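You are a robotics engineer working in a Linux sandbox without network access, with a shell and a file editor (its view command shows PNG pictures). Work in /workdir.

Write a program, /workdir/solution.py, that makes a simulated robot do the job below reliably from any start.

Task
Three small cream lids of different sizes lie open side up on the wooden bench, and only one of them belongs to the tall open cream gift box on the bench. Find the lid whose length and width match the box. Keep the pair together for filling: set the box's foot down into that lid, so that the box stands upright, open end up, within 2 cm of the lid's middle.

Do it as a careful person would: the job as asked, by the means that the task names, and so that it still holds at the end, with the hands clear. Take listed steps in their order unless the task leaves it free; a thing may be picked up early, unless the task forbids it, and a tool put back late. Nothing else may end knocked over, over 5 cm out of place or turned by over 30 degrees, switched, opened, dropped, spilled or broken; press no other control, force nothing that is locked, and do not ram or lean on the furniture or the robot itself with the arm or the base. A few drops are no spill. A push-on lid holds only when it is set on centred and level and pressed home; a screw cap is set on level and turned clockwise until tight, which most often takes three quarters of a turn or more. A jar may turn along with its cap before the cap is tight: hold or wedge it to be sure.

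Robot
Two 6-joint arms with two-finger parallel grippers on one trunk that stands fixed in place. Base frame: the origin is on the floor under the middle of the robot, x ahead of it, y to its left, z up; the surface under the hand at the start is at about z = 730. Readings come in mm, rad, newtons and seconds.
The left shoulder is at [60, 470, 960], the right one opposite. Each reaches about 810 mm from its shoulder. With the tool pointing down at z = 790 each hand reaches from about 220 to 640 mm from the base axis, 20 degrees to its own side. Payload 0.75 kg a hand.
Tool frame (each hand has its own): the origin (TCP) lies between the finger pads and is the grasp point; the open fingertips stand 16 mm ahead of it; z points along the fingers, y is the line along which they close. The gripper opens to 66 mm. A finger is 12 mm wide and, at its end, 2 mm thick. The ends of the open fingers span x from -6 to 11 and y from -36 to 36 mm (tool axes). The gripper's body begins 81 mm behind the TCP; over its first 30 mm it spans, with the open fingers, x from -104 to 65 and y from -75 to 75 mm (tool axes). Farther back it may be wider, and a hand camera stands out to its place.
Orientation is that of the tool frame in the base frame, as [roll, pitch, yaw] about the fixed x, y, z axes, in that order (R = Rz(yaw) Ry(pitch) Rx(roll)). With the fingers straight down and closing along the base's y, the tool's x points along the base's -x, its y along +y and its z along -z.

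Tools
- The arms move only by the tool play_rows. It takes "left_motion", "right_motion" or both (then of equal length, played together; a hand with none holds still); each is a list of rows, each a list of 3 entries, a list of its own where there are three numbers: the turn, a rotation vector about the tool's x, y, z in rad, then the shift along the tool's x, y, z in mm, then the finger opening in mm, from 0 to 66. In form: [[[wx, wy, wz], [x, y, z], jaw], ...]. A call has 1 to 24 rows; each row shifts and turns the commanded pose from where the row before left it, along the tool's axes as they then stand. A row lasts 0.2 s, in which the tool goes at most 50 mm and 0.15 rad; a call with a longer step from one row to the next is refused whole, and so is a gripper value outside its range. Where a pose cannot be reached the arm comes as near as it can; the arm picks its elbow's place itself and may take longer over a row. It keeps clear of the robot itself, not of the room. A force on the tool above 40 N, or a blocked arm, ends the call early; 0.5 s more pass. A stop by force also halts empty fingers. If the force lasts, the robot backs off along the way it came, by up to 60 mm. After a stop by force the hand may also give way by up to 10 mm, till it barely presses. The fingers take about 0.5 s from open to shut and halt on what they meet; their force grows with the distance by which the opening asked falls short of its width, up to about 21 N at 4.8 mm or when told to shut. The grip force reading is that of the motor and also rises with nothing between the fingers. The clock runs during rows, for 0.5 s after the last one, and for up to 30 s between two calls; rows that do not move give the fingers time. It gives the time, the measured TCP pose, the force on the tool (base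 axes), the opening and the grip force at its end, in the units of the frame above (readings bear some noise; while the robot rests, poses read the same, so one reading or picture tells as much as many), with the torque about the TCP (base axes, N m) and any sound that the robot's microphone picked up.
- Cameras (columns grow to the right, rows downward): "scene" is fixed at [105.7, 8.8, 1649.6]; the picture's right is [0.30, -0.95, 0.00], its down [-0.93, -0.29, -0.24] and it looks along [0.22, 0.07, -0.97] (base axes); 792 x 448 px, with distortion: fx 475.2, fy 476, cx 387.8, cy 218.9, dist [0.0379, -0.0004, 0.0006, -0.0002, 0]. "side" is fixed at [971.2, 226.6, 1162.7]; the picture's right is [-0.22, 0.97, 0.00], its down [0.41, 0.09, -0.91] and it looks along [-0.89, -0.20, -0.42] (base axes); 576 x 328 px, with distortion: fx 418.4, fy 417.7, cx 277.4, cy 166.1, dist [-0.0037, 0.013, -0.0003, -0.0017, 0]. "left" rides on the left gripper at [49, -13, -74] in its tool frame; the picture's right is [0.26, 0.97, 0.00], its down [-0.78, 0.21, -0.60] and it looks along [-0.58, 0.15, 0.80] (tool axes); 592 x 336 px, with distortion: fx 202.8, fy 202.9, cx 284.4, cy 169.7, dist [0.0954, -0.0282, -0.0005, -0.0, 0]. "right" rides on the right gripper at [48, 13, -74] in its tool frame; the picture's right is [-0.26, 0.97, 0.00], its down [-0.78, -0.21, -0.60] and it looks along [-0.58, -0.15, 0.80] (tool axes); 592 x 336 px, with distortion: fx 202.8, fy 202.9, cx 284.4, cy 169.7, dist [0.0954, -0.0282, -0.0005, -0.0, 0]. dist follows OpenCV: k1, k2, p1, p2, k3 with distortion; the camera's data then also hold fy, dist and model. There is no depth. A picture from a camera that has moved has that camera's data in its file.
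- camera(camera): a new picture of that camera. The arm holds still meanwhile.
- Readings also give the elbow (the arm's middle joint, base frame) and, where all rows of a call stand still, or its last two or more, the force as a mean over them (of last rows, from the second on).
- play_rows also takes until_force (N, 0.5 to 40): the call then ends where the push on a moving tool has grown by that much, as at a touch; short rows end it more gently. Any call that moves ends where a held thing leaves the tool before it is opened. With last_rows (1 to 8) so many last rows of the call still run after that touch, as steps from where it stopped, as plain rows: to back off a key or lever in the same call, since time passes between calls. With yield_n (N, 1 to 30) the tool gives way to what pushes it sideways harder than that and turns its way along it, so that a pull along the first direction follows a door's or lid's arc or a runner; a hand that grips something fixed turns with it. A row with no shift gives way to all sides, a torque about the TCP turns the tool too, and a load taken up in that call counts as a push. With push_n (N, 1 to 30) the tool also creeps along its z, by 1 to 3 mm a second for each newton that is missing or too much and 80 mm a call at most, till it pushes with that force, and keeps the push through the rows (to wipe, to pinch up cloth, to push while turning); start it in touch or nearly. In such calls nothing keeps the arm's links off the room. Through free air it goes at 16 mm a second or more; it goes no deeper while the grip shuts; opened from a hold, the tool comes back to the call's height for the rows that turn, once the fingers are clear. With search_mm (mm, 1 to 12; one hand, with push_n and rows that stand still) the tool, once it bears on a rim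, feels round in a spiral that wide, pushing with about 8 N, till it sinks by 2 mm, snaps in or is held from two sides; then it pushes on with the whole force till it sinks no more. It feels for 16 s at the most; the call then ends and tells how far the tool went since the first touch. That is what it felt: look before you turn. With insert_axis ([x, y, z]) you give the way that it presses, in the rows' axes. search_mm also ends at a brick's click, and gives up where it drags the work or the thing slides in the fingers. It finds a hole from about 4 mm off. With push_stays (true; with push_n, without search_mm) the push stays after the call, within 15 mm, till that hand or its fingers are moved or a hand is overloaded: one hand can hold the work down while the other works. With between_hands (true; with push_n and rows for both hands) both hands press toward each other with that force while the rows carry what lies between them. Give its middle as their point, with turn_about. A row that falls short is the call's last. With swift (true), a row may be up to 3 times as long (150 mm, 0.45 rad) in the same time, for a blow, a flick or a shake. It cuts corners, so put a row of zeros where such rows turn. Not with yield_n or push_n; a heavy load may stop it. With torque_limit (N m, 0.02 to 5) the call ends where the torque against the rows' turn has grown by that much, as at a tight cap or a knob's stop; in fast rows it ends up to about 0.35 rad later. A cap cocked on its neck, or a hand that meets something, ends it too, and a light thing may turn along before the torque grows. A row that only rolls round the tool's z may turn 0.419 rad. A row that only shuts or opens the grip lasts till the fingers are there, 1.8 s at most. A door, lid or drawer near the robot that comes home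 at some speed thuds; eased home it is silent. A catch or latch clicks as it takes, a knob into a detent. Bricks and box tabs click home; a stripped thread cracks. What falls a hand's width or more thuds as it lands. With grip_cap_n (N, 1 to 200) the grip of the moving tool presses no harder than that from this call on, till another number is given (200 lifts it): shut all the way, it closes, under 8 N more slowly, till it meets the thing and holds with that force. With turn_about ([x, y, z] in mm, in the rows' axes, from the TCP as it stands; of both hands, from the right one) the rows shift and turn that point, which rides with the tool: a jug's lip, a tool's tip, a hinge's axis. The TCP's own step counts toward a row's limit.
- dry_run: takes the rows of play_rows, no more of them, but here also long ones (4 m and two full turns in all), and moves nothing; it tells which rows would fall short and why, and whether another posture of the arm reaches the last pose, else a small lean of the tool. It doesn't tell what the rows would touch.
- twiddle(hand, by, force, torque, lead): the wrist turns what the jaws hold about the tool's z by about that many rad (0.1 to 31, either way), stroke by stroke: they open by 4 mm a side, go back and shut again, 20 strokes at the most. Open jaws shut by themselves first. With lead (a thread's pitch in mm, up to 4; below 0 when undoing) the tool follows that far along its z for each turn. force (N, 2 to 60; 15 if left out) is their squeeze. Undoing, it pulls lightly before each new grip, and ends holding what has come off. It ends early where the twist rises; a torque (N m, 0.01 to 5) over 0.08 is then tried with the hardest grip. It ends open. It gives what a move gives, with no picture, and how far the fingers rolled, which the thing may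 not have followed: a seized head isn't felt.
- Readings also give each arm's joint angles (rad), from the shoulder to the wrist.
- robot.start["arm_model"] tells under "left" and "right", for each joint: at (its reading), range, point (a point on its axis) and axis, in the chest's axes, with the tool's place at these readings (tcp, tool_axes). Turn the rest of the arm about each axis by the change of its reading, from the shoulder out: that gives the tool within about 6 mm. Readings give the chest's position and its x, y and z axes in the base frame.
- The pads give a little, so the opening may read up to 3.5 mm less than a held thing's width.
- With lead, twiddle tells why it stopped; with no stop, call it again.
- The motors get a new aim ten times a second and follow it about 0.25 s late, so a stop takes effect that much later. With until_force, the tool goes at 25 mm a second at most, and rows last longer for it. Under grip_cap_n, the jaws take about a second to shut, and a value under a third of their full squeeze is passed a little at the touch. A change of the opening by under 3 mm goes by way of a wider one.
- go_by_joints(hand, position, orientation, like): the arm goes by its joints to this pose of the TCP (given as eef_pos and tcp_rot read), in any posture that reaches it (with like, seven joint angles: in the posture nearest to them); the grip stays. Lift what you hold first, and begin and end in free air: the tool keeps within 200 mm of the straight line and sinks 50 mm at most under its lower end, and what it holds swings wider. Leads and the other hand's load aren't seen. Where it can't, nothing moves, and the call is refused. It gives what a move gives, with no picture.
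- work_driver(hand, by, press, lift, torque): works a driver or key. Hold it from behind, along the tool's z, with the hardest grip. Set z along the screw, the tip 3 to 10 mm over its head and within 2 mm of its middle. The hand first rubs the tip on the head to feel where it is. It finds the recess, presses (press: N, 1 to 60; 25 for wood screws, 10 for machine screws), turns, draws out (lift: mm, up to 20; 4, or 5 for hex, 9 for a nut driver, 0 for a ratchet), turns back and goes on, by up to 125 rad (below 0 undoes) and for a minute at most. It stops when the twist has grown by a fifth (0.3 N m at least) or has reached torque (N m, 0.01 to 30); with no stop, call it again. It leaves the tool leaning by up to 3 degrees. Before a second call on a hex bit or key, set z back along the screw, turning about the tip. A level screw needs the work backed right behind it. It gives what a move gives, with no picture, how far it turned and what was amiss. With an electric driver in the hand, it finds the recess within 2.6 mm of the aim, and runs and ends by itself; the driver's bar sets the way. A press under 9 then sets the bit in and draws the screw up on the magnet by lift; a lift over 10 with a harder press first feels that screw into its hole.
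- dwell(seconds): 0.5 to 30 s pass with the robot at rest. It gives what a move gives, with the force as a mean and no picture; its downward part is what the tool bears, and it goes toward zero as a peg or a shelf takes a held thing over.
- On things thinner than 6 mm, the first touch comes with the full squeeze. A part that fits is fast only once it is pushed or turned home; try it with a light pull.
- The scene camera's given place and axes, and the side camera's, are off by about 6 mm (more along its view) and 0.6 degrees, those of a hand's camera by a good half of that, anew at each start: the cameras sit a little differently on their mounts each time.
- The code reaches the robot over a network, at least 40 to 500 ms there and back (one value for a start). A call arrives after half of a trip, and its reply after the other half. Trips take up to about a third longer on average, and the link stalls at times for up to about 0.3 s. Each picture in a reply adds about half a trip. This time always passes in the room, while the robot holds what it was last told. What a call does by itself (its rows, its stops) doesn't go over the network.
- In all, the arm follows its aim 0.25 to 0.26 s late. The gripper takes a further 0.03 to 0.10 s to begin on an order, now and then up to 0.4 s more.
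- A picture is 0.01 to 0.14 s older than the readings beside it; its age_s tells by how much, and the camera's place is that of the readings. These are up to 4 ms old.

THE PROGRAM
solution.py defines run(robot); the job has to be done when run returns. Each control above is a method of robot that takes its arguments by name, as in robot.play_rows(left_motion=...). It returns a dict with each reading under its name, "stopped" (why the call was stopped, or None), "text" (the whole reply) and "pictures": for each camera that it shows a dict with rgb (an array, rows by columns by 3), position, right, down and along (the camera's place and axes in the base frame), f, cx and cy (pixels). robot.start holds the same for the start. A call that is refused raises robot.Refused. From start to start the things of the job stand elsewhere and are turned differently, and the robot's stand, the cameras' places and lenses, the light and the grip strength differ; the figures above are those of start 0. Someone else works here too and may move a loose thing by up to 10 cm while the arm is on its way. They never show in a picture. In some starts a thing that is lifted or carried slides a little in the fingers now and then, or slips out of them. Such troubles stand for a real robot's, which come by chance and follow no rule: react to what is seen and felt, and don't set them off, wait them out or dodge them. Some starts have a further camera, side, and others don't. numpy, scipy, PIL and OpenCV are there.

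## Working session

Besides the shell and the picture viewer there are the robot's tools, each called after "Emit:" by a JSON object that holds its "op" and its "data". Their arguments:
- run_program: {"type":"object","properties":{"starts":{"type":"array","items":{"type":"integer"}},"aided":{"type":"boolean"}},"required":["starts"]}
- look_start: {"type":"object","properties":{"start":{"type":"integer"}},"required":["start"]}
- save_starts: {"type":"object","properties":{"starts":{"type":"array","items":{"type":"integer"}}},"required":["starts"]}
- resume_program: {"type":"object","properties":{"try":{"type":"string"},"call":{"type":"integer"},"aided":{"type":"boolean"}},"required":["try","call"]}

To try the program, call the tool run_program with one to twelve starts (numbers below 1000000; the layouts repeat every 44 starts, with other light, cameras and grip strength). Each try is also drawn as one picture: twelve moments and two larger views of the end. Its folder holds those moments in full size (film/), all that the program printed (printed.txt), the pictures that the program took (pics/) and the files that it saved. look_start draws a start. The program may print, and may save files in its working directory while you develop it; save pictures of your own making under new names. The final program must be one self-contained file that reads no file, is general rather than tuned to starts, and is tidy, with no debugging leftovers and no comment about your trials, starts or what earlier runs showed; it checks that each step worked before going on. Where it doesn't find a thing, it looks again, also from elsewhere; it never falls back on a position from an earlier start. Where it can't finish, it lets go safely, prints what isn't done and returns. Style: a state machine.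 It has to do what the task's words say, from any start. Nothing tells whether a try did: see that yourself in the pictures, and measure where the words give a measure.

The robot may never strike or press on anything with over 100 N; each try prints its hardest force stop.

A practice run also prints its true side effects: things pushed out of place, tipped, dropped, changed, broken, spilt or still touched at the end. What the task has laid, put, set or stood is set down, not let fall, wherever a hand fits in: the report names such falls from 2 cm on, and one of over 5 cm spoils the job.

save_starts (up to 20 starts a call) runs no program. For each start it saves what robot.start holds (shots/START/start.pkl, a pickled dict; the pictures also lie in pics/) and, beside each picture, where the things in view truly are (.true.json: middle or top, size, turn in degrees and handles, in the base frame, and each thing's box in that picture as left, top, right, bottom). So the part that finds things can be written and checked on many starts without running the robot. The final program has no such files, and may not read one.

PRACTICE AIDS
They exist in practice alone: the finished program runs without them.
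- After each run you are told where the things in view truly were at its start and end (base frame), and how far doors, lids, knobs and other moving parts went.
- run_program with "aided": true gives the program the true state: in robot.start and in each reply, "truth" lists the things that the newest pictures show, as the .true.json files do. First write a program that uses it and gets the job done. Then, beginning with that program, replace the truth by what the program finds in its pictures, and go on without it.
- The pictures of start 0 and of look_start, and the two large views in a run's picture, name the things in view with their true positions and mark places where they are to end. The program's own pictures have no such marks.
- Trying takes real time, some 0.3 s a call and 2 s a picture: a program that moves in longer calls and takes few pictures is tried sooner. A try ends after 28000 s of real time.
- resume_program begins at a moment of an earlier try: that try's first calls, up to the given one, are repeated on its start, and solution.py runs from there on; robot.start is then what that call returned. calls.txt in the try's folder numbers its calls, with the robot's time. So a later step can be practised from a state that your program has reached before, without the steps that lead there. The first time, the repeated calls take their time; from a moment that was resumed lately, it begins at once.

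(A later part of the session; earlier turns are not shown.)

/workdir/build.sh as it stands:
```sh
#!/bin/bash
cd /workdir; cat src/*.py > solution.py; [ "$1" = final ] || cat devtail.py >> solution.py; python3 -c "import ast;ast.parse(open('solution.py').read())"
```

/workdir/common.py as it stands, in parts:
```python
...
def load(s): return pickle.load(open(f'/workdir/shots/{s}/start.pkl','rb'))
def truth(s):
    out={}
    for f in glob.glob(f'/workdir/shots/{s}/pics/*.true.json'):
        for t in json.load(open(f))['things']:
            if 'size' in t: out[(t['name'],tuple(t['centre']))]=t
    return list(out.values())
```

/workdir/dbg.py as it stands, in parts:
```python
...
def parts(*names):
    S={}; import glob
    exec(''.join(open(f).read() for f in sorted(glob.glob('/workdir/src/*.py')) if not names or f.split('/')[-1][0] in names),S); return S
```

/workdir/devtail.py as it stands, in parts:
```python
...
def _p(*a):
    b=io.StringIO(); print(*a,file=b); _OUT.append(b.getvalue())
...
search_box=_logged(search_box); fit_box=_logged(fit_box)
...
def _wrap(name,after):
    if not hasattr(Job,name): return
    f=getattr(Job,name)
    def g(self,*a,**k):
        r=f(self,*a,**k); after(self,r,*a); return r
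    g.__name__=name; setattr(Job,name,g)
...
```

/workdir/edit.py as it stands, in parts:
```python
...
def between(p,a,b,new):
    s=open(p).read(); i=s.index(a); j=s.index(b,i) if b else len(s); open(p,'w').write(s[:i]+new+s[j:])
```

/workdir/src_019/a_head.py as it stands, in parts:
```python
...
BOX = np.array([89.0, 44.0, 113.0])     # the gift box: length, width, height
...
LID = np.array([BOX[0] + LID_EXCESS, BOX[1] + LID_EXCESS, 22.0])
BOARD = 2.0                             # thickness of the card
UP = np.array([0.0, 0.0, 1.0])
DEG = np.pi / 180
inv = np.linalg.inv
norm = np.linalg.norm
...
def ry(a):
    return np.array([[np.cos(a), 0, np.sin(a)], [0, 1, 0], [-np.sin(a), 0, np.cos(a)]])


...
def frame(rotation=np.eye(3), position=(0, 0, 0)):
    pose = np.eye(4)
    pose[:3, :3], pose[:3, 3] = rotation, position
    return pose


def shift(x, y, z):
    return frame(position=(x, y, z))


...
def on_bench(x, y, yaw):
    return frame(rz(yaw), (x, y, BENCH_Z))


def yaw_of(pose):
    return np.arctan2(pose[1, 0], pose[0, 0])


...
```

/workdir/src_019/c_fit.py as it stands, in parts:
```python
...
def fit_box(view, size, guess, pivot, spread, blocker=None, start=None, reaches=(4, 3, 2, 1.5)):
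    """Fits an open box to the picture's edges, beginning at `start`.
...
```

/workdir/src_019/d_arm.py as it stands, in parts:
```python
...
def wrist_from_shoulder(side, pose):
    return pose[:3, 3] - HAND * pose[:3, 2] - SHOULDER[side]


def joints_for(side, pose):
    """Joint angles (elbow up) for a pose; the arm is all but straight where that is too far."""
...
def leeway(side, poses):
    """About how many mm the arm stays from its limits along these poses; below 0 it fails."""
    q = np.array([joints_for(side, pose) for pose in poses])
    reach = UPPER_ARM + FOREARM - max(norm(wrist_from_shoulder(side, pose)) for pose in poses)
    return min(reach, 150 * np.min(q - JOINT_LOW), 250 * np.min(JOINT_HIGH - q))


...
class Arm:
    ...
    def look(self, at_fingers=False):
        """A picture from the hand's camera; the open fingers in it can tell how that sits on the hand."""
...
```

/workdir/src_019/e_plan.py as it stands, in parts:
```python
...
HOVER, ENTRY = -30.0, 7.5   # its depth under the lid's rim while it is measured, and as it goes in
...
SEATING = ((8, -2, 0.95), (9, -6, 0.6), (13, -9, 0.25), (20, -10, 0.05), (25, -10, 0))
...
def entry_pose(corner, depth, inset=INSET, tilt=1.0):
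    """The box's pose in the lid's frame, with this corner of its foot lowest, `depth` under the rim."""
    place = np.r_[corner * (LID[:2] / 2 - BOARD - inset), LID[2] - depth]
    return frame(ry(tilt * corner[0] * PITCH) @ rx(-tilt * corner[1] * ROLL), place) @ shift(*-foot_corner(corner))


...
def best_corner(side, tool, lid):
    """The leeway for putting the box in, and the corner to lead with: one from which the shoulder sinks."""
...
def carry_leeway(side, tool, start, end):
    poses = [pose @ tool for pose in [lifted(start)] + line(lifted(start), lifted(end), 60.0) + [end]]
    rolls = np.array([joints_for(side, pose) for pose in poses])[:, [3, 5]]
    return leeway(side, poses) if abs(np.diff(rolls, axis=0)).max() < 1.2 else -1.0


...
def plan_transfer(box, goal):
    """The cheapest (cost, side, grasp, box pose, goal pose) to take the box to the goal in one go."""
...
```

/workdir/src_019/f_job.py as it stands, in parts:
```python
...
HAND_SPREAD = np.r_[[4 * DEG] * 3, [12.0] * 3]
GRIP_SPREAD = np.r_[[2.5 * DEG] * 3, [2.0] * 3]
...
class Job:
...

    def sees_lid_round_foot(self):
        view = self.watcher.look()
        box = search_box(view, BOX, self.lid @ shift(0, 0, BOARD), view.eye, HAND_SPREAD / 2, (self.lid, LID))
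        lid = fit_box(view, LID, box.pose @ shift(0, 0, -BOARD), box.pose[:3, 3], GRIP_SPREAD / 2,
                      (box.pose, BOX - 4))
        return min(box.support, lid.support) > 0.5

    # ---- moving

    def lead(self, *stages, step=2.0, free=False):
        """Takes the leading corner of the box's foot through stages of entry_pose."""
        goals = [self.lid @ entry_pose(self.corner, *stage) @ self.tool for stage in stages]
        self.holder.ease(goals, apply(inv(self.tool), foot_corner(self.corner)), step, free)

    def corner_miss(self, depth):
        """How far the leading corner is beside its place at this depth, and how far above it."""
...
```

```bash
cd /workdir && cat devtail.py && cat t_insp.py && cat sm.sh && cat edit.py && cat show.py && ls runs && cat dbg.py
```

```text
# ======================= DEV LOGGING =======================
import sys, pickle, time, io
sys.path.insert(0,'/workdir')
import dbg
np.set_printoptions(precision=1,suppress=True,linewidth=200)
_S=globals(); _LOG=[]; _IMS=[0]; _state=['']; _n=[0]; _T=[None,None]; _OUT=[]; _depth=[0]
def _p(*a):
    b=io.StringIO(); print(*a,file=b); _OUT.append(b.getvalue())
def _logged(fn):
    def g(view,size,guess,pivot,spread,blocker=None,*a,**k):
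        _depth[0]+=1; f=fn(view,size,guess,pivot,spread,blocker,*a,**k); _depth[0]-=1
        if _depth[0]: return f
        C=f.pose@inv(guess); c=guess[:3,3]
        _p(f"   fit#{_IMS[0]} {'box' if size[2]>50 else 'lid'} sup {f.support:.2f} n {f.pieces:.0f} d",apply(C,c)-c,rotvec(C[:3,:3])/DEG)
        _LOG.append(dict(kind='fit',fn=fn.__name__,state=_state[0],rgb=(view.rgb-15).astype(np.uint8),view={k:v for k,v in view.__dict__.items() if k!='rgb'},pose=view.pose.copy(),args=(size,guess,pivot,spread,blocker,a,k),fit=tuple(f),call=_n[0]))
        try:
            im=dbg.overlay(_S,view,[(size,guess,blocker,(255,0,0)),(size,f.pose,blocker,(0,0,255))],pad=30).copy()
            cv2.putText(im,f'{_IMS[0]} {_state[0]} {f.support:.2f}',(5,22),0,0.8,(0,255,0),2)
            cv2.imwrite(f'fit{_IMS[0]:02d}.jpg',im)
        except Exception: cv2.imwrite(f'fit{_IMS[0]:02d}.jpg',(view.rgb-15).astype(np.uint8)[:,:,::-1])
        _IMS[0]+=1
        return f
    return g
_sh=search_held
def search_held(v,size,g,pv,sp,bl=None): return _sh(v,g,sp)
_sh2=_logged(search_held)
search_held=lambda v,g,sp:_sh2(v,BOX,g,np.zeros(3),sp)
search_box=_logged(search_box); fit_box=_logged(fit_box)
class _Robot:
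    def __init__(s,r):
        s.r=r; s.start=r.start; s.Refused=r.Refused
        _LOG.append(dict(kind='start',call=0,state='',reply={a:b for a,b in r.start.items() if a!='pictures'})); _p('   cameras',list(r.start['pictures']))
    def __getattr__(s,name):
        f=getattr(s.r,name)
        def g(**k):
            r=f(**k); _n[0]+=1
            _LOG.append(dict(kind=name,state=_state[0],args=k,call=_n[0],reply={a:b for a,b in r.items() if a not in('pictures',)}))
            if name=='camera' and k['camera'] in('scene','side'): _LOG[-1]['picture']=r['pictures'][k['camera']]
            if r.get('stopped'): _p('   STOPPED call',_n[0],name,r['stopped'])
            if r.get('heard'): _p('   HEARD call',_n[0],r['heard'])
            if name=='camera' and 'truth' in r:
                t={x['name'][10:]:x for x in r['truth'] if x['name'].startswith('wide')}
                u=' '.join(f"{a} {np.array(x['centre']).astype(int)} {x['yaw']:.0f} t{x['tilt']} f{x['foot_top_z'][0]-730:.0f};" for a,x in t.items())
                if u!=_T[1]: _p('   truth@%d'%_n[0],u)
                _T[:]=t,u
            return r
        return g
def _wrap(name,after):
    if not hasattr(Job,name): return
    f=getattr(Job,name)
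    def g(self,*a,**k):
        r=f(self,*a,**k); after(self,r,*a); return r
    g.__name__=name; setattr(Job,name,g)
def _rel(self,what):
    if self.tool is None: _p('  ',what); return
    H=self.held(); D=inv(self.lid)@H; e=Rotation.from_matrix(D[:3,:3]).as_euler('xyz')/DEG; t=_T[0]; err=''
    if what.startswith(('measure','track')) and t and len(t)==2: err='ERR %s'%(apply(H,(0,0,56.5))-apply(self.lid,(0,0,11))-(np.array(t['box']['centre'])-t['box lid']['centre']))
    c=apply(D,foot_corner(self.corner)); _p('  ',what,'call',_n[0],'inset',LID[:2]/2-BOARD-c[:2]*self.corner,'depth %.1f'%(LID[2]-c[2]),'rpy',e,err)
for _k in ('measure','lead_to','seat'): _wrap(_k,lambda s,r,*a,k=_k:_rel(s,f'{k} {getattr(r,"__name__",r)}'))
_tri=reconcile
def reconcile(a,b):
    _depth[0]+=1; r=_tri(a,b); _depth[0]-=1; _p('   triangulate miss %.1f angle %.0f'%(r[0],np.arccos(unit(a.view.eye)@unit(b.view.eye))/DEG)); return r
_wrap('sight_pair',lambda s,r,*a:_p('   sight',s.watch_line()*100,'eye dist',round(norm((s.watcher.pose@s.watcher.mount)[:3,3]-s.lid[:3,3]))))
_wrap('see_held',lambda s,r,*a:_p('   in hand',r,s.tool[:3,3]-s.grasp.tool[:3,3],rotvec(s.tool[:3,:3]@s.grasp.tool[:3,:3].T)/DEG,'width',s.holder.width))
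_wrap('sight_box',lambda s,r,*a:_p('   sight',r,'off grasp',(inv(s.box)@s.holder.pose)[:3,3]-s.grasp.tool[:3,3],'err',s.holder.error[:3,3],rotvec(s.holder.error[:3,:3])/DEG))
_wrap('plan',lambda s,r:s.grasp and _p('   plan',s.holder.side,'width',s.grasp.width,'lean',round(np.arccos(-s.grasp.tool[2,2])/DEG),s.grasp.tool[:3,3],'box',s.box[:2,3],round(yaw_of(s.box)/DEG),'lid',s.lid[:2,3],round(yaw_of(s.lid)/DEG)))
def _st(name):
    f=getattr(Job,name)
    def g(self):
        _state[0]=name; _p('STATE',name,'call',_n[0],'' if self.trouble==_st.last else self.trouble); _st.last=self.trouble; _st.seq.append(name); return f(self)
    g.__name__=name; setattr(Job,name,g)
_st.last=None; _st.seq=[]
import inspect
for _k in [k for k in list(Job.__dict__) if k in 'survey plan approach pick carry tilt measure enter seat release inspect verify withdraw lift_out lost put_back recover give_up raise_box stand_up'.split()]: _st(_k)
_run=run
def run(robot):
    try: _run(_Robot(robot))
    finally:
        pickle.dump(_LOG,open('log.pkl','wb')); open('out.txt','w').write(''.join(_OUT)); print(' '.join(_st.seq))
import pickle,sys,glob,numpy as np,dbg
from multiprocessing import Pool
from ev import mkview
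S=dbg.parts(); globals().update(S)
def check(view,lid):
    up=shift(0,0,LID[2])
    box=search_box(view,BOX-(LID[2]-BOARD)*UP,lid@up,view.eye,HAND_SPREAD/2)
    pose=box.pose@inv(up)
    l=fit_box(view,LID,pose,pose[:3,3],GRIP_SPREAD*SC,(pose,BOX-4),reaches=RE)
    return box.support,l.support,l.pieces
SC=np.array([.4,.4,.4,1,1,1]); RE=(4,3,2,1.5)
def one(run):
    L=pickle.load(open(run+'/log.pkl','rb')); F=[l for l in L if l['kind']=='fit']; P=[];N=[]
    for a,b in zip(F,F[1:]):
        if a['state']=='inspect' and a['args'][0][2]>50: P.append(check(mkview(a),a['args'][1]@shift(0,0,-2 if a['args'][0][2]>100 else -22)))
        if b['state']=='measure' and a['args'][0][2]<50<b['args'][0][2] and a['call']==b['call']: N.append(check(mkview(b),b['fit'][0]@shift(0,0,-2)))
    f=lambda R:' '.join('%.2f/%.2f/%.0f'%r for r in R)
    return f'{run[5:]} + {f(P)}   - {f(N)}'
with Pool(4) as Q: print('\n'.join(Q.map(one,sorted(sum([glob.glob(f'runs/{a}*') for a in sys.argv[1:]],[])))))
#!/bin/bash
# compact summary of runs: sm.sh 012
for d in /workdir/runs/$1*; do echo "== $(basename $d) $(grep -m1 'plan [lr]' $d/out.txt | cut -c9-36) $(grep 'in hand' $d/out.txt | tail -1 | cut -c4-62)"; sed -n "/STATE inspect/,/STATE [sv]/{s/.*fit#[0-9]* \(...\) sup \([0-9.]*\) n \([0-9]*\).*/   INSPECT \1 \2 \3/};p" $d/out.txt | grep -E "INSPECT|ERR|triangulate|  seat |STOPPED|HEARD|False|STATE.* [a-z]{3} " | cut -c4-120 | sed 's/ call [0-9]*//' | tr -s ' ' | awk '/^triang/{t=t" m"$3"/"$5; next} {print $0 t; t=""}'; done
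def sub(p,pairs):
    s=open(p).read()
    for a,b in pairs:
        assert s.count(a)==1,(p,a,s.count(a))
        s=s.replace(a,b)
    open(p,'w').write(s)
def between(p,a,b,new):
    s=open(p).read(); i=s.index(a); j=s.index(b,i) if b else len(s); open(p,'w').write(s[:i]+new+s[j:])
import sys,cv2,glob,dbg
run=glob.glob(f'/workdir/runs/{sys.argv[1]}*')[0]
ims=[cv2.imread(f'{run}/fit{int(i):02d}.jpg') for i in sys.argv[2:]]
cols=min(len(ims),4); cv2.imwrite('/workdir/v/a.png',dbg.mosaic(ims,cols,*((380,380) if cols==4 else (500,500))))
003_start1
004_start1
004_start2
005_start1
006_start1
006_start5
007_start1
008_start0
008_start16
008_start5
008_start6
009_start1
010_start16
011_start10
011_start5
011_start7
011_start9
012_start10
012_start5
012_start7
012_start9
013_start11
013_start12
013_start13
013_start14
013_start2
013_start3
013_start4
013_start8
014_start12
014_start13
014_start14
014_start3
014_start4
014_start8
015_start8
016_start12
016_start13
016_start14
016_start3
016_start4
017_start15
017_start17
017_start18
017_start19
017_start20
017_start21
017_start22
017_start23
018_start19
019_start24
020_start25
020_start26
020_start27
020_start28
020_start29
020_start30
020_start31
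import numpy as np, cv2
def overlay(S,view,items,scale=3,pad=25,crop=True):
    im=cv2.resize((view.rgb-15).clip(0,255).astype(np.uint8)[:,:,::-1].copy(),None,fx=scale,fy=scale,interpolation=cv2.INTER_CUBIC); allp=[]
    for size,pose,blk,col in items:
        pts,ac,w=S['outline'](view,size,pose,blk)
        px=view.project(S['apply'](pose,pts)); allp.append(px)
        for p,a in zip(px,ac):
            t=np.array([a[1],-a[0]])*1.5; q=(p+0.5)*scale-0.5
            cv2.line(im,tuple(np.round((q-t*scale)*16).astype(int)),tuple(np.round((q+t*scale)*16).astype(int)),col,1,cv2.LINE_AA,4)
    p=np.concatenate(allp)
    if crop and len(p):
        lo=np.maximum(p.min(0)-pad,0).astype(int)*scale; hi=(p.max(0)+pad).astype(int)*scale
        im=im[lo[1]:hi[1],lo[0]:hi[0]]
    return im
def mosaic(ims,cols,w=500,h=450):
    out=[]
    for i in ims:
        k=min(w/i.shape[1],h/i.shape[0]); i=cv2.resize(i,None,fx=k,fy=k,interpolation=cv2.INTER_AREA)[:h,:w]
        c=np.zeros((h,w,3),np.uint8); c[:i.shape[0],:i.shape[1]]=i; out.append(c)
    while len(out)%cols: out.append(np.zeros((h,w,3),np.uint8))
    return np.vstack([np.hstack(out[i:i+cols]) for i in range(0,len(out),cols)])
def parts(*names):
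    S={}; import glob
    exec(''.join(open(f).read() for f in sorted(glob.glob('/workdir/src/*.py')) if not names or f.split('/')[-1][0] in names),S); return S
```

```bash
cd /workdir && time python3 t_insp.py 018 019 020; grep -n "STATE inspect" -A8 runs/020_start28/out.txt
```

```text
018_start19 + 0.84/0.87/19   - 0.67/0.46/13 0.85/0.68/13
019_start24 + 0.88/0.64/21   - 0.60/0.31/6 0.53/0.43/16
020_start25 + 0.84/0.79/13 0.86/0.83/22   - 0.83/0.56/19 0.79/0.60/23
020_start26 + 0.80/0.91/25   - 0.72/0.19/5 0.71/0.50/17
020_start27 + 0.80/0.83/31   - 0.57/0.30/9 0.71/0.30/9
020_start28 + 0.78/0.00/0 0.79/0.78/20   - 0.78/0.35/13 0.79/0.49/17
020_start29 + 0.65/0.52/8   - 0.72/0.25/4 0.86/0.36/10 0.54/0.42/6 0.68/0.28/4
020_start30 + 0.79/0.80/23   - 0.77/0.26/10 0.66/0.13/4
020_start31 + 0.80/0.83/17   - 0.72/0.52/17 0.92/0.41/11
55:STATE inspect call 47 
56-   truth@48 box [ 507 -156  788] -128 t0 f2; box lid [ 508 -155  741] 52 t0 f0;
57-   fit#15 box sup 0.75 n 49 d [-2.5  7.6  2.8] [0.8 0.4 1. ]
58-   fit#16 lid sup 0.00 n 0 d [-0. -0. -0.] [ 0.  0. -0.]
59-   fit#17 box sup 0.77 n 58 d [9.6 0.4 2.5] [-0.9 -0.9 -0.2]
60-   fit#18 lid sup 0.71 n 20 d [ 0.1  0.1 -0.8] [-1.7  0.6 -0.5]
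61-STATE verify call 51 
real	0m11.940s
user	0m20.932s
sys	0m0.872s
```

```bash
cd /workdir && python3 show.py 020_start28 15 16 17 18
```

```text
(no output)
```

View /workdir/v/a.png

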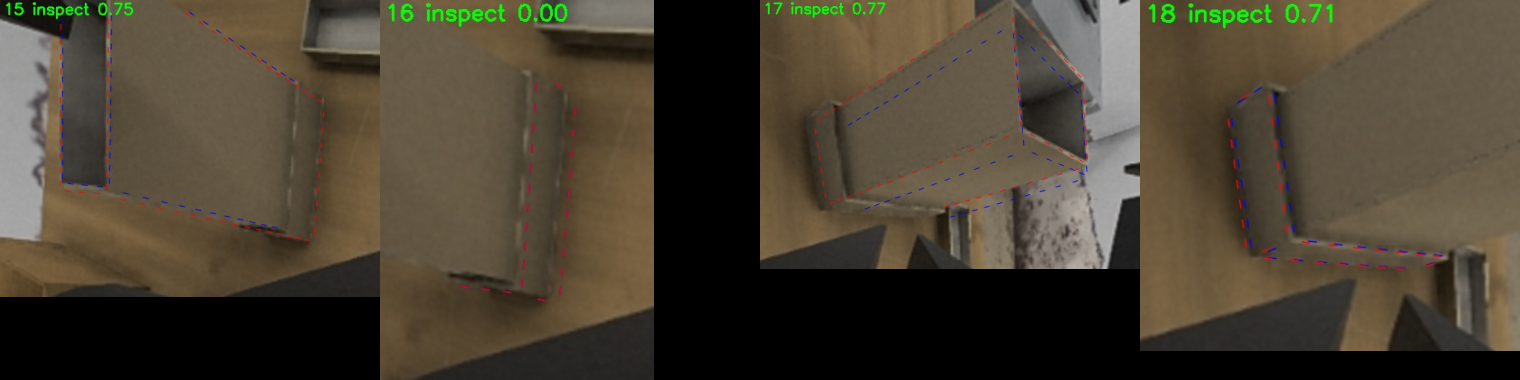

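```bash
cd /workdir && sed -i 's/(pose,BOX-4),reaches=RE/(pose,BOX-8),reaches=RE/' t_insp.py && python3 t_insp.py 018 019 020; sed -i 's/SC=np.array(\[.4,.4,.4,1,1,1\])/SC=np.array([.4,.4,.4,.5,.5,.5])/' t_insp.py && python3 t_insp.py 018 019 020
```

```text
018_start19 + 0.84/0.87/19   - 0.67/0.53/16 0.85/0.68/13
019_start24 + 0.88/0.60/22   - 0.60/0.35/8 0.53/0.46/19
020_start25 + 0.84/0.73/23 0.86/0.83/23   - 0.83/0.54/19 0.79/0.61/22
020_start26 + 0.80/0.87/26   - 0.72/0.19/5 0.71/0.50/20
020_start27 + 0.80/0.83/32   - 0.57/0.28/10 0.71/0.30/9
020_start28 + 0.78/0.97/17 0.79/0.71/20   - 0.78/0.35/12 0.79/0.57/20
020_start29 + 0.65/0.53/8   - 0.72/0.39/9 0.86/0.36/10 0.54/0.41/6 0.68/0.33/5
020_start30 + 0.79/0.80/23   - 0.77/0.21/8 0.66/0.16/5
020_start31 + 0.80/0.80/18   - 0.72/0.52/17 0.92/0.50/19
018_start19 + 0.84/0.86/19   - 0.67/0.56/17 0.85/0.66/13
019_start24 + 0.88/0.61/21   - 0.60/0.31/7 0.53/0.44/18
020_start25 + 0.84/0.69/21 0.86/0.83/23   - 0.83/0.50/18 0.79/0.58/22
020_start26 + 0.80/0.88/26   - 0.72/0.22/6 0.71/0.47/20
020_start27 + 0.80/0.81/31   - 0.57/0.30/10 0.71/0.25/7
020_start28 + 0.78/0.82/23 0.79/0.72/20   - 0.78/0.34/11 0.79/0.57/20
020_start29 + 0.65/0.51/8   - 0.72/0.37/9 0.86/0.35/10 0.54/0.40/6 0.68/0.34/4
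020_start30 + 0.79/0.81/23   - 0.77/0.20/7 0.66/0.13/4
020_start31 + 0.80/0.81/18   - 0.72/0.51/16 0.92/0.50/19
```

```bash
cd /workdir && python3 - <<'E'
from edit import *
between('src/f_job.py','    def sees_lid_round_foot(self):','    # ---- moving','''    def sees_lid_round_foot(self):
        """Finds the box by its part above the lid, then the lid where that would be round its foot."""
        view, rise = self.watcher.look(), shift(0, 0, LID[2])
        box = search_box(view, BOX - (LID[2] - BOARD) * UP, self.lid @ rise, view.eye, HAND_SPREAD / 2)
        foot = box.pose @ inv(rise)
        lid = fit_box(view, LID, foot, foot[:3, 3], GRIP_SPREAD * (0.4, 0.4, 0.4, 1, 1, 1), (foot, BOX - 8))
        return min(box.support, lid.support) > 0.5

''')
s=open('devtail.py').read()
s=s.replace("_run=run\n",'''import json,os
_INJ=json.load(open('/workdir/inject.json')) if os.path.exists('/workdir/inject.json') else {}
def _inject(self,r):
    if self.visits[self.plan]==1 and self.grasp:
        for k in ('box','lid'):
            if k in _INJ:
                x,y,a=_INJ[k]; p=getattr(self,k); setattr(self,k,on_bench(p[0,3]+x,p[1,3]+y,yaw_of(p)+a*DEG)); _p('   INJECT',k,_INJ[k])
_wrap('plan',_inject)
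_id=identify; _idn=[0]
def identify(view):
    r=_id(view); _idn[0]+=1
    _p('   identify',[None if p is None else np.r_[p[:2,3],yaw_of(p)/DEG] for p in r],'eye',view.eye)
    return (None,None) if _idn[0] in _INJ.get('blind',[]) else r
_run=run
''')
open('devtail.py','w').write(s)
E
echo '{}' > inject.json; ./build.sh
```

```text
(no output)
```

Emit:
{"op": "run_program", "data": {"starts": [44], "aided": true}}

```text
start 44: the program ran to its end; ended at 330 s after 173 calls; force stops 0; side effects: none; picture: runs/021_start44/film.png
truly, at the start (base frame, mm): wide gift box middle [266.0, 66.0, 786.0], turned -45.0 degrees; wide gift box lid middle [492.0, 30.0, 741.0], turned -132.0 degrees; slim gift box lid middle [320.0, 235.0, 741.0], turned -45.0 degrees; front left blank right long wall middle [427.0, 356.0, 731.0], turned to 0.0 degrees (shut 0.0, open 90.0); front right blank left long wall middle [463.0, 321.0, 731.0], turned to 0.0 degrees (shut 0.0, open 90.0); front right blank near short wall middle [453.0, 233.0, 731.0], turned to 0.0 degrees (shut 0.0, open 90.0); front left blank near short wall middle [338.0, 348.0, 731.0], turned to 0.0 degrees (shut 0.0, open 90.0); box blank middle [382.0, 396.0, 731.0], turned -42.0 degrees; box blank middle [502.0, 276.0, 731.0], turned -49.0 degrees; front left blank left long wall middle [337.0, 436.0, 731.0], turned to 0.0 degrees (shut 0.0, open 90.0); front right blank right long wall middle [541.0, 230.0, 731.0], turned to 0.0 degrees (shut 0.0, open 90.0); front left blank far short wall middle [425.0, 444.0, 731.0], turned to 0.0 degrees (shut 0.0, open 90.0); front right blank far short wall middle [551.0, 318.0, 731.0], turned to 0.0 degrees (shut 0.0, open 90.0);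 maroon gift box lid middle [433.0, -62.0, 736.0], turned -45.0 degrees; rear right blank near short wall middle [588.0, 367.0, 731.0], turned to 0.0 degrees (shut 0.0, open 90.0); top bench blank near short wall middle [493.0, 504.0, 735.0], turned to -0.0 degrees (shut 0.0, open 90.0)
truly, at the end (base frame, mm): wide gift box middle [480.0, 34.0, 788.0], turned -132.0 degrees; wide gift box lid middle [481.0, 34.0, 741.0], turned -132.0 degrees; batch card middle [233.0, 502.0, 731.0], turned -45.0 degrees; front left blank left long wall middle [337.0, 436.0, 731.0], turned to 0.0 degrees (shut 0.0, open 90.0); bone folder middle [329.0, 591.0, 733.0], turned -37.0 degrees; box blank middle [382.0, 396.0, 731.0], turned -42.0 degrees; front left blank near short wall middle [338.0, 348.0, 731.0], turned to 0.0 degrees (shut 0.0, open 90.0); front left blank far short wall middle [425.0, 444.0, 731.0], turned to 0.0 degrees (shut 0.0, open 90.0); front left blank right long wall middle [427.0, 356.0, 731.0], turned to 0.0 degrees (shut 0.0, open 90.0); ink pad middle [170.0, 650.0, 738.0], turned -45.0 degrees; top bench blank near short wall middle [493.0, 504.0, 735.0], turned to -0.0 degrees (shut 0.0, open 90.0); middle bench blank near short wall middle [491.0, 506.0, 733.0], turned to 0.0 degrees (shut 0.0, open 90.0); bottom bench blank near short wall middle [492.0, 505.0, 731.0], turned to 0.0 degrees (shut 0.0, open 90.0); slim gift box lid middle [320.0, 235.0, 741.0], turned -45.0 degrees; front right blank left long wall middle [463.0, 321.0, 731.0], turned to 0.0 degrees (shut 0.0, open 90.0); top bench blank left long wall middle [493.0, 593.0, 735.0], turned to -0.0 degrees (shut 0.0, open 90.0)
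truly, parts that move: front left blank right long wall turns from 0 (shut) to 90 (open) degrees: 0 at the start, 0 to 0 on the way, 0 at the end; front right blank left long wall turns from 0 (shut) to 90 (open) degrees: 0 at the start, 0 to 0 on the way, 0 at the end; front right blank near short wall turns from 0 (shut) to 90 (open) degrees: 0 at the start, 0 to 0 on the way, 0 at the end; front left blank near short wall turns from 0 (shut) to 90 (open) degrees: 0 at the start, 0 to 0 on the way, 0 at the end; front left blank left long wall turns from 0 (shut) to 90 (open) degrees: 0 at the start, 0 to 0 on the way, 0 at the end; front right blank right long wall turns from 0 (shut) to 90 (open) degrees: 0 at the start, 0 to 0 on the way, 0 at the end; front left blank far short wall turns from 0 (shut) to 90 (open) degrees: 0 at the start, 0 to 0 on the way, 0 at the end; front right blank far short wall turns from 0 (shut) to 90 (open) degrees: 0 at the start, 0 to 0 on the way, 0 at the end
Done: the box stands in its lid.
survey plan approach pick carry tilt put_back survey plan approach pick carry tilt put_back survey plan approach pick carry tilt put_back survey plan approach pick carry tilt measure enter seat release inspect verify
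```

```bash
cd /workdir && grep -vE "fit#|sight True|identify" runs/021_start44/out.txt | cut -c1-170 | head -90
```

```text
   cameras ['scene', 'right', 'left', 'side']
STATE survey call 0 
   truth@3 box [266  66 786] -45 t0 f0; box lid [492  30 741] -132 t0 f0;
STATE plan call 3 
   plan right width 44.0 lean 30 [-12.   0.  81.] box [262.2  75.2] 135 lid [493.   41.4] 50
STATE approach call 3 
STATE pick call 15 
   truth@19 box [266  67 787] -45 t0 f0; box lid [492  30 741] -132 t0 f0;
   in hand True [-1.2  1.   1.1] [-0.6 -0.7 -0.8] width 42.9
   truth@22 box [265  66 836] -45 t0 f50; box lid [492  30 741] -132 t0 f0;
   in hand True [-1.2  1.   1.1] [-0.6 -0.7 -0.8] width 42.9
STATE carry call 23 
   truth@26 box [491  28 828] -130 t4 f38; box lid [492  30 741] -132 t0 f0;
   in hand True [-2.1  1.   7.4] [-0.2 -3.7 -0.3] width 42.9
STATE tilt call 27 
STATE put_back call 27 the lid is out of reach with this grip
   truth@31 box [268  64 831] -46 t2 f43; box lid [492  30 741] -132 t0 f0;
   in hand True [-3.   1.  11.6] [ 0.1 -5.6 -0.2] width 42.9
STATE survey call 34 
   truth@40 box [268  67 786] -46 t0 f0; box lid [492  30 741] -132 t0 f0;
STATE plan call 40 
   plan right width 44.0 lean 30 [-12.   0.  81.] box [264.6  76.7] 135 lid [493.   41.4] 50
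STATE approach call 40 
STATE pick call 54 
   truth@61 box [269  68 787] -45 t0 f0; box lid [492  30 741] -132 t0 f0;
   in hand True [-1.8  1.1 -0.8] [-1.5 -2.2 -2.5] width 42.9
   truth@64 box [268  67 832] -46 t2 f44; box lid [492  30 741] -132 t0 f0;
   in hand True [-2.7  1.2  1.9] [-1.4 -4.3 -2.2] width 42.9
STATE carry call 65 
   truth@68 box [490  29 830] -133 t4 f41; box lid [492  30 741] -132 t0 f0;
   in hand True [-4.1  1.4  6.4] [-1.7 -8.2 -2.1] width 42.9
STATE tilt call 69 
STATE put_back call 69 
   truth@73 box [270  66 836] -49 t3 f47; box lid [492  30 741] -132 t0 f0;
   in hand True [-4.1  1.4  6.4] [-1.7 -8.2 -2.1] width 42.9
STATE survey call 77 
   truth@83 box [272  70 786] -50 t0 f0; box lid [492  30 741] -132 t0 f0;
STATE plan call 83 
   plan right width 44.0 lean 30 [-12.   0.  81.] box [269.   79.4] 130 lid [493.   41.4] 50
STATE approach call 83 
STATE pick call 98 
   truth@101 box [273  71 786] -49 t0 f0; box lid [492  30 741] -132 t0 f0;
   in hand True [0.4 0.8 0.1] [-0.3  0.2 -0.2] width 42.9
   truth@104 box [271  68 832] -49 t5 f42; box lid [492  30 741] -132 t0 f0;
   in hand True [-1.3  0.9  7.2] [-0.1 -4.9 -0.4] width 42.9
STATE carry call 105 
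   truth@108 box [491  31 826] -129 t4 f36; box lid [492  30 741] -132 t0 f0;
   in hand True [-2.4  0.9 16.9] [ 0.2 -7.6 -0.1] width 42.9
STATE tilt call 109 
STATE put_back call 109 
   truth@113 box [272  68 832] -50 t2 f44; box lid [492  30 741] -132 t0 f0;
   in hand True [-3.3  0.9 22.2] [ 0.3 -9.3  0. ] width 42.9
STATE survey call 117 
   truth@123 box [275  71 786] -50 t0 f0; box lid [492  30 741] -132 t0 f0;
STATE plan call 123 
   plan right width 44.0 lean 30 [-12.   0.  81.] box [272.   80.1] 130 lid [493.   41.4] 50
STATE approach call 123 
STATE pick call 135 
   truth@138 box [277  72 787] -50 t1 f1; box lid [492  30 741] -132 t0 f0;
   in hand True [ 1.9  0.7 -1.4] [-0.7 -0.1  3. ] width 42.9
   truth@141 box [277  72 839] -50 t1 f52; box lid [492  30 741] -132 t0 f0;
   in hand True [ 1.9  0.7 -1.4] [-0.7 -0.1  3. ] width 42.9
STATE carry call 142 
   truth@144 box [493  33 837] -126 t1 f50; box lid [492  30 741] -132 t0 f0;
   in hand True [ 1.8  0.7 -2.1] [-1.5 -1.3  2.9] width 42.9
STATE tilt call 145 
STATE measure call 147 
   truth@150 box [482  36 842] -126 t22 f46; box lid [492  30 741] -132 t0 f0;
   in hand True [ 1.8  0.7 -2.1] [-1.5 -1.3  2.9] width 42.9
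   truth@152 box [482  36 842] -126 t22 f45; box lid [492  30 741] -132 t0 f0;
   sight [-16.8 -92.3 -34.7] eye dist 242
   truth@154 box [481  36 840] -126 t22 f44; box lid [492  30 741] -132 t0 f0;
   in hand True [ 1.8  0.7 -2.1] [-1.5 -1.3  2.9] width 42.9
   truth@156 box [481  35 839] -126 t22 f43; box lid [492  30 741] -132 t0 f0;
   sight [ 53.  -67.5 -51.3] eye dist 274
   triangulate miss 4.1 angle 45
   measure enter call 156 inset [ 7.1 13.8] depth -21.7 rpy [-21.1  -7.6   5. ] ERR [0.1 1.  0.7]
STATE enter call 156 
   lead_to True call 157 inset [8.9 8.6] depth -7.8 rpy [-18.7 -11.    0. ] 
   truth@158 box [480  33 827] -131 t22 f29; box lid [492  30 741] -132 t0 f0;
   in hand True [ 1.8  0.7 -2.1] [-1.5 -1.3  2.9] width 42.9
   lead_to True call 160 inset [9.3 8.6] depth 7.5 rpy [-19.1 -10.7   0.5] 
STATE seat call 160 
   truth@164 box [479  32 790] -132 t2 f2; box lid [481  34 741] -132 t0 f0;
   in hand True [ 1.8  0.7 -2.1] [-1.5 -1.3  2.9] width 42.9
   seat release call 165 inset [ -6.5 -11.4] depth 20.7 rpy [-0.2 -0.7  0.2] 
STATE release call 165 
STATE inspect call 167 
   truth@168 box [480  34 788] -132 t0 f2; box lid [481  34 741] -132 t0 f0;
STATE verify call 168 
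```

```bash
cd /workdir && cat t_plan.py; cat > t_c.py <<'E'
import dbg,numpy as np
globals().update(dbg.parts()); np.set_printoptions(precision=2,suppress=True)
box=on_bench(262.2,75.2,135*DEG); lid=on_bench(493,41.4,50*DEG)
c,side,g,b,l=plan_transfer(box,lid); print(c,side,yaw_of(b)/DEG,yaw_of(l)/DEG)
for d,r in (((0,0,0),0),((-2.1,1,7.4),-3.7),((-4.1,1.4,6.4),-8.2),((-2.4,.9,16.9),-7.6)):
    tool=frame(ry(r*DEG)@g.tool[:3,:3],g.tool[:3,3]+d)
    print(d,r)
    for corner in map(np.array,product((1,-1),repeat=2)):
        poses=[l@entry_pose(corner,*s)@tool for s in ((HOVER,),(ENTRY,),SEATING[-1])]
        print('  ',corner,[round(606-norm(wrist_from_shoulder(side,p))) for p in poses],'lee',round(leeway(side,poses)),'sink %.3f'%(joints_for(side,poses[2])[1]-joints_for(side,poses[1])[1]),joints_for(side,poses[1]),joints_for(side,poses[2]))
E
python3 t_c.py
```

```text
import time; from common import *; from dbg import *
S=parts('a','b','c','d','e'); globals().update(S)
np.set_printoptions(precision=2,suppress=True,linewidth=150)
for s in range(32):
    T={t['name']:t for t in truth(s)}; b,l=T['wide gift box'],T['wide gift box lid']; st=load(s)
    t=time.time()
    cost,side,g,start,end=plan_transfer(on_bench(*b['centre'][:2],b['yaw']*DEG),on_bench(*l['centre'][:2],l['yaw']*DEG))
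    if side is None: print(s,'none'); continue
    o='left' if side=='right' else 'right'
    tool=frame(Rotation.from_euler('xyz',st[o+'_tcp_rot']).as_matrix(),st[o+'_eef_pos']); mount=inv(tool)@View(st['pictures'][o]).pose
    room,c=best_corner(side,g.tool,end)
    hb=np.concatenate([arm_balls(side,joints_for(side,end@entry_pose(c,*stg)@g.tool)) for stg in ((HOVER,),(ENTRY,))+SEATING])
    q=PARKED; sights=[]; out=''
    for k in range(2):
        r=plan_watch(o,q,mount,end,hb,sights)
        if r is None: out+=' None'; break
        q=r[0]; eye=(tool_pose(o,q)@mount)[:3,3]; sights.append(unit(apply(end,(0,0,45))-eye)); out+=f' {norm(eye-end[:3,3]):.0f}{"o" if r[1]>30 else "s"}'
    if len(sights)==2: out+=f' ang {np.arccos(sights[0]@sights[1])/DEG:.0f}'
    print(s,f'{time.time()-t:.0f}s',side[0],'pinch' if g.width<5 else 'wide',round(np.arccos(-g.tool[2,2])/DEG),round(g.tool[0,3]),'lee',round(leeway(side,[start@g.tool])),round(leeway(side,[end@g.tool])),'cor',round(room),out)
2.0239056457679006 right 135.0 50.0
(0, 0, 0) 0
   [1 1] [-5, 0, 36] lee -5 sink -0.202 [ 0.99  1.39  0.17 -0.34  1.27  0.05] [ 0.89  1.19  0.7  -0.01  0.73  0.02]
   [ 1 -1] [-6, -1, 36] lee -6 sink -0.201 [ 0.74  1.39  0.17  0.34  1.28 -0.06] [ 0.85  1.19  0.7   0.02  0.73 -0.03]
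   [-1  1] [77, 80, 58] lee 56 sink 0.064 [ 1.01  1.03  1.04 -0.83  0.52  0.7 ] [ 0.89  1.09  0.89 -0.01  0.64  0.02]
   [-1 -1] [77, 79, 58] lee 57 sink 0.062 [ 0.72  1.03  1.03  0.83  0.53 -0.71] [ 0.85  1.09  0.88  0.02  0.64 -0.04]
(-2.1, 1, 7.4) -3.7
   [1 1] [7, 12, 49] lee 7 sink -0.143 [ 1.    1.27  0.4  -0.36  1.11  0.1 ] [ 0.89  1.13  0.81 -0.02  0.61  0.03]
   [ 1 -1] [6, 11, 49] lee 6 sink -0.148 [ 0.74  1.28  0.39  0.36  1.12 -0.1 ] [ 0.85  1.13  0.81  0.02  0.61 -0.04]
   [-1  1] [90, 92, 71] lee 45 sink 0.051 [ 1.02  0.99  1.12 -1.    0.45  0.87] [ 0.89  1.04  0.98 -0.02  0.53  0.03]
   [-1 -1] [90, 92, 71] lee 46 sink 0.051 [ 0.72  0.99  1.12  1.    0.46 -0.87] [ 0.85  1.05  0.98  0.03  0.53 -0.04]
(-4.1, 1.4, 6.4) -8.2
   [1 1] [24, 29, 64] lee 24 sink -0.081 [ 1.    1.17  0.62 -0.4   0.92  0.16] [ 0.89  1.09  0.93 -0.02  0.46  0.04]
   [ 1 -1] [24, 28, 64] lee 24 sink -0.083 [ 0.74  1.17  0.62  0.4   0.93 -0.16] [ 0.85  1.09  0.93  0.03  0.46 -0.05]
   [-1  1] [104, 105, 86] lee 34 sink 0.035 [ 1.01  0.98  1.2  -1.3   0.38  1.16] [ 0.89  1.01  1.08 -0.03  0.38  0.04]
   [-1 -1] [104, 105, 86] lee 35 sink 0.036 [ 0.73  0.98  1.2   1.29  0.39 -1.16] [ 0.85  1.01  1.08  0.04  0.38 -0.06]
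(-2.4, 0.9, 16.9) -7.6
   [1 1] [17, 22, 61] lee 17 sink -0.111 [ 1.    1.19  0.54 -0.39  0.98  0.13] [ 0.89  1.08  0.9  -0.02  0.5   0.03]
   [ 1 -1] [16, 22, 61] lee 16 sink -0.114 [ 0.74  1.2   0.54  0.39  0.99 -0.14] [ 0.85  1.08  0.9   0.03  0.5  -0.05]
   [-1  1] [101, 104, 83] lee 37 sink 0.043 [ 1.02  0.96  1.19 -1.21  0.4   1.07] [ 0.89  1.    1.06 -0.03  0.42  0.04]
   [-1 -1] [101, 103, 83] lee 39 sink 0.042 [ 0.72  0.96  1.18  1.2   0.41 -1.07] [ 0.85  1.    1.06  0.04  0.43 -0.05]
```

```bash
cd /workdir && cat > t_rob.py <<'E'
import sys; from common import *; from dbg import *
from multiprocessing import Pool
S=parts('a','b','c','d','e'); globals().update(S)
def one(s):
    T={t['name']:t for t in truth(s)}; b,l=T['wide gift box'],T['wide gift box lid']
    cost,side,g,start,end=plan_transfer(on_bench(*b['centre'][:2],b['yaw']*DEG),on_bench(*l['centre'][:2],l['yaw']*DEG))
    if side is None: return f'{s} none'
    R=[]
    for d,r in (((0,0,0),0),((0,0,7),-4),((0,0,7),4),((0,0,15),-9),((0,0,15),9),((0,0,0),9),((0,0,0),-9)):
        tool=frame(ry(r*DEG)@g.tool[:3,:3],g.tool[:3,3]+d); R.append(best_corner(side,tool,end)[0])
    return f"{s} {side[0]} {'pinch' if g.width<5 else 'wide'} {round(np.arccos(-g.tool[2,2])/DEG)} {round(g.tool[0,3])} c{cost:.1f} "+' '.join('%.0f'%r for r in R)
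with Pool(4) as P: print('\n'.join(P.map(one,range(32))))
E
python3 t_rob.py > v/r0.txt
python3 - <<'E'
from edit import *
between('src/e_plan.py','def best_corner(','def carry_leeway(','''def best_corner(side, tool, lid):
    """The leeway for putting the box in, and the corner to lead with: one from which the shoulder sinks."""
    options = []
    for corner in map(np.array, product((1, -1), repeat=2)):
        poses = [lid @ entry_pose(corner, *stage) @ tool for stage in ((HOVER,), (ENTRY,), SEATING[-1])]
        sinking = joints_for(side, poses[2])[1] - joints_for(side, poses[1])[1]
        options.append((min(leeway(side, poses), 600 * sinking), corner))
    return max(options, key=lambda option: option[0])


''')
E
python3 t_rob.py > v/r1.txt; paste v/r0.txt v/r1.txt | column -t -s$'\t'
```

```text
bash: column: command not found
```

```bash
cd /workdir && paste v/r0.txt v/r1.txt | expand -t 56
```

```text
0 r wide 30 0 c1.6 55 43 43 -inf 26 27 -inf             0 r wide 30 0 c1.6 45 38 43 30 26 27 27
1 l wide 20 0 c0.9 36 21 46 3 30 32 -0                  1 l wide 20 0 c0.9 36 22 46 28 30 32 33
2 l wide 30 -24 c3.6 38 42 40 51 29 30 51               2 l wide 30 -24 c3.6 38 42 40 51 29 30 51
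3 l wide 20 0 c0.5 48 33 52 14 35 36 11                 3 l wide 20 0 c0.5 48 33 52 14 35 36 11
4 l wide 30 0 c3.1 43 43 42 43 41 42 43                 4 l wide 30 0 c3.1 43 43 42 43 41 42 43
5 r pinch 20 -44 c4.3 68 74 60 68 54 52 64              5 r pinch 20 -44 c4.3 68 74 60 68 54 52 64
6 r pinch 30 -44 c5.4 57 46 52 33 46 47 30              6 r pinch 30 -44 c5.4 57 46 52 33 46 47 30
7 r pinch 30 -44 c8.0 75 86 64 93 49 50 91              7 r pinch 30 -44 c8.0 56 53 64 48 49 50 40
8 r pinch 30 -44 c6.6 27 19 39 18 48 49 17              8 r pinch 30 -44 c6.6 27 19 39 18 48 49 17
9 r pinch 30 -44 c6.2 31 43 21 41 15 13 42              9 r pinch 30 -44 c6.2 31 43 21 41 15 13 42
10 l wide 30 -12 c4.9 21 30 28 41 14 15 41              10 l wide 30 -12 c4.9 21 30 28 41 14 15 41
11 r pinch 30 -44 c6.1 55 52 46 58 34 35 59             11 r pinch 30 -44 c6.1 55 52 46 45 34 35 44
12 l wide 20 0 c0.9 61 65 56 69 49 51 70                12 l wide 20 0 c0.9 61 65 56 69 49 51 70
13 r wide 30 -24 c3.0 47 55 37 64 40 38 64              13 r wide 30 -24 c3.0 47 55 37 64 40 38 64
14 r wide 30 0 c2.4 55 59 50 64 43 44 64                14 r wide 30 0 c2.4 55 59 50 64 43 44 64
15 r pinch 20 -44 c4.5 65 77 51 92 35 36 94             15 r pinch 20 -44 c4.5 60 55 51 49 35 36 42
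16 r wide 40 -24 c7.8 28 34 25 44 14 14 44              16 r wide 40 -24 c7.8 28 34 25 44 14 14 44
17 r pinch 20 -44 c4.7 73 85 60 82 43 45 78             17 r pinch 20 -44 c4.7 73 85 60 82 43 45 78
18 r pinch 30 -44 c5.9 59 50 71 40 84 84 39             18 r pinch 30 -44 c5.9 59 50 71 40 84 84 39
19 r wide 40 0 c4.2 47 36 59 21 -8 -11 16               19 r wide 40 0 c4.2 46 36 37 21 26 31 16
20 r pinch 30 -44 c5.6 57 49 66 39 79 77 38             20 r pinch 30 -44 c5.6 52 49 61 39 71 61 38
21 r wide 20 0 c2.2 55 62 51 69 49 50 70                21 r wide 20 0 c2.2 55 62 51 69 49 50 70
22 r wide 30 -24 c3.3 40 27 37 15 20 21 -inf            22 r wide 30 -24 c3.3 40 27 37 15 20 21 13
23 r pinch 30 -44 c10.2 27 29 23 29 20 20 26            23 r pinch 30 -44 c10.2 27 29 23 29 20 20 26
24 l wide 30 0 c2.4 33 42 30 52 27 28 52                24 l wide 30 0 c2.4 33 42 30 52 27 28 52
25 l pinch 30 -44 c9.8 30 33 25 35 26 25 32             25 l pinch 30 -44 c9.8 30 33 25 35 26 25 32
26 l wide 10 0 c0.1 76 88 61 78 43 44 74                26 l wide 10 0 c0.1 60 54 61 48 43 44 45
27 l wide 30 -24 c2.3 51 39 41 -inf 24 25 -inf          27 l wide 30 -24 c2.3 43 36 41 28 24 25 24
28 r wide 10 0 c1.1 67 52 81 34 63 65 30                28 r wide 10 0 c1.1 67 52 81 34 63 65 30
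29 r pinch 30 -44 c5.4 52 57 45 57 48 48 54             29 r pinch 30 -44 c5.4 52 57 45 57 48 48 54
30 l wide 30 0 c2.0 38 24 35 10 18 19 8                 30 l wide 30 0 c2.0 38 24 35 10 18 19 8
31 r pinch 30 -44 c5.5 54 59 48 49 41 41 46             31 r pinch 30 -44 c5.5 54 59 48 49 41 41 46
```

```bash
cd /workdir; echo '{"lid":[-50,60,20]}' > inject.json; ./build.sh
```

```text
(no output)
```

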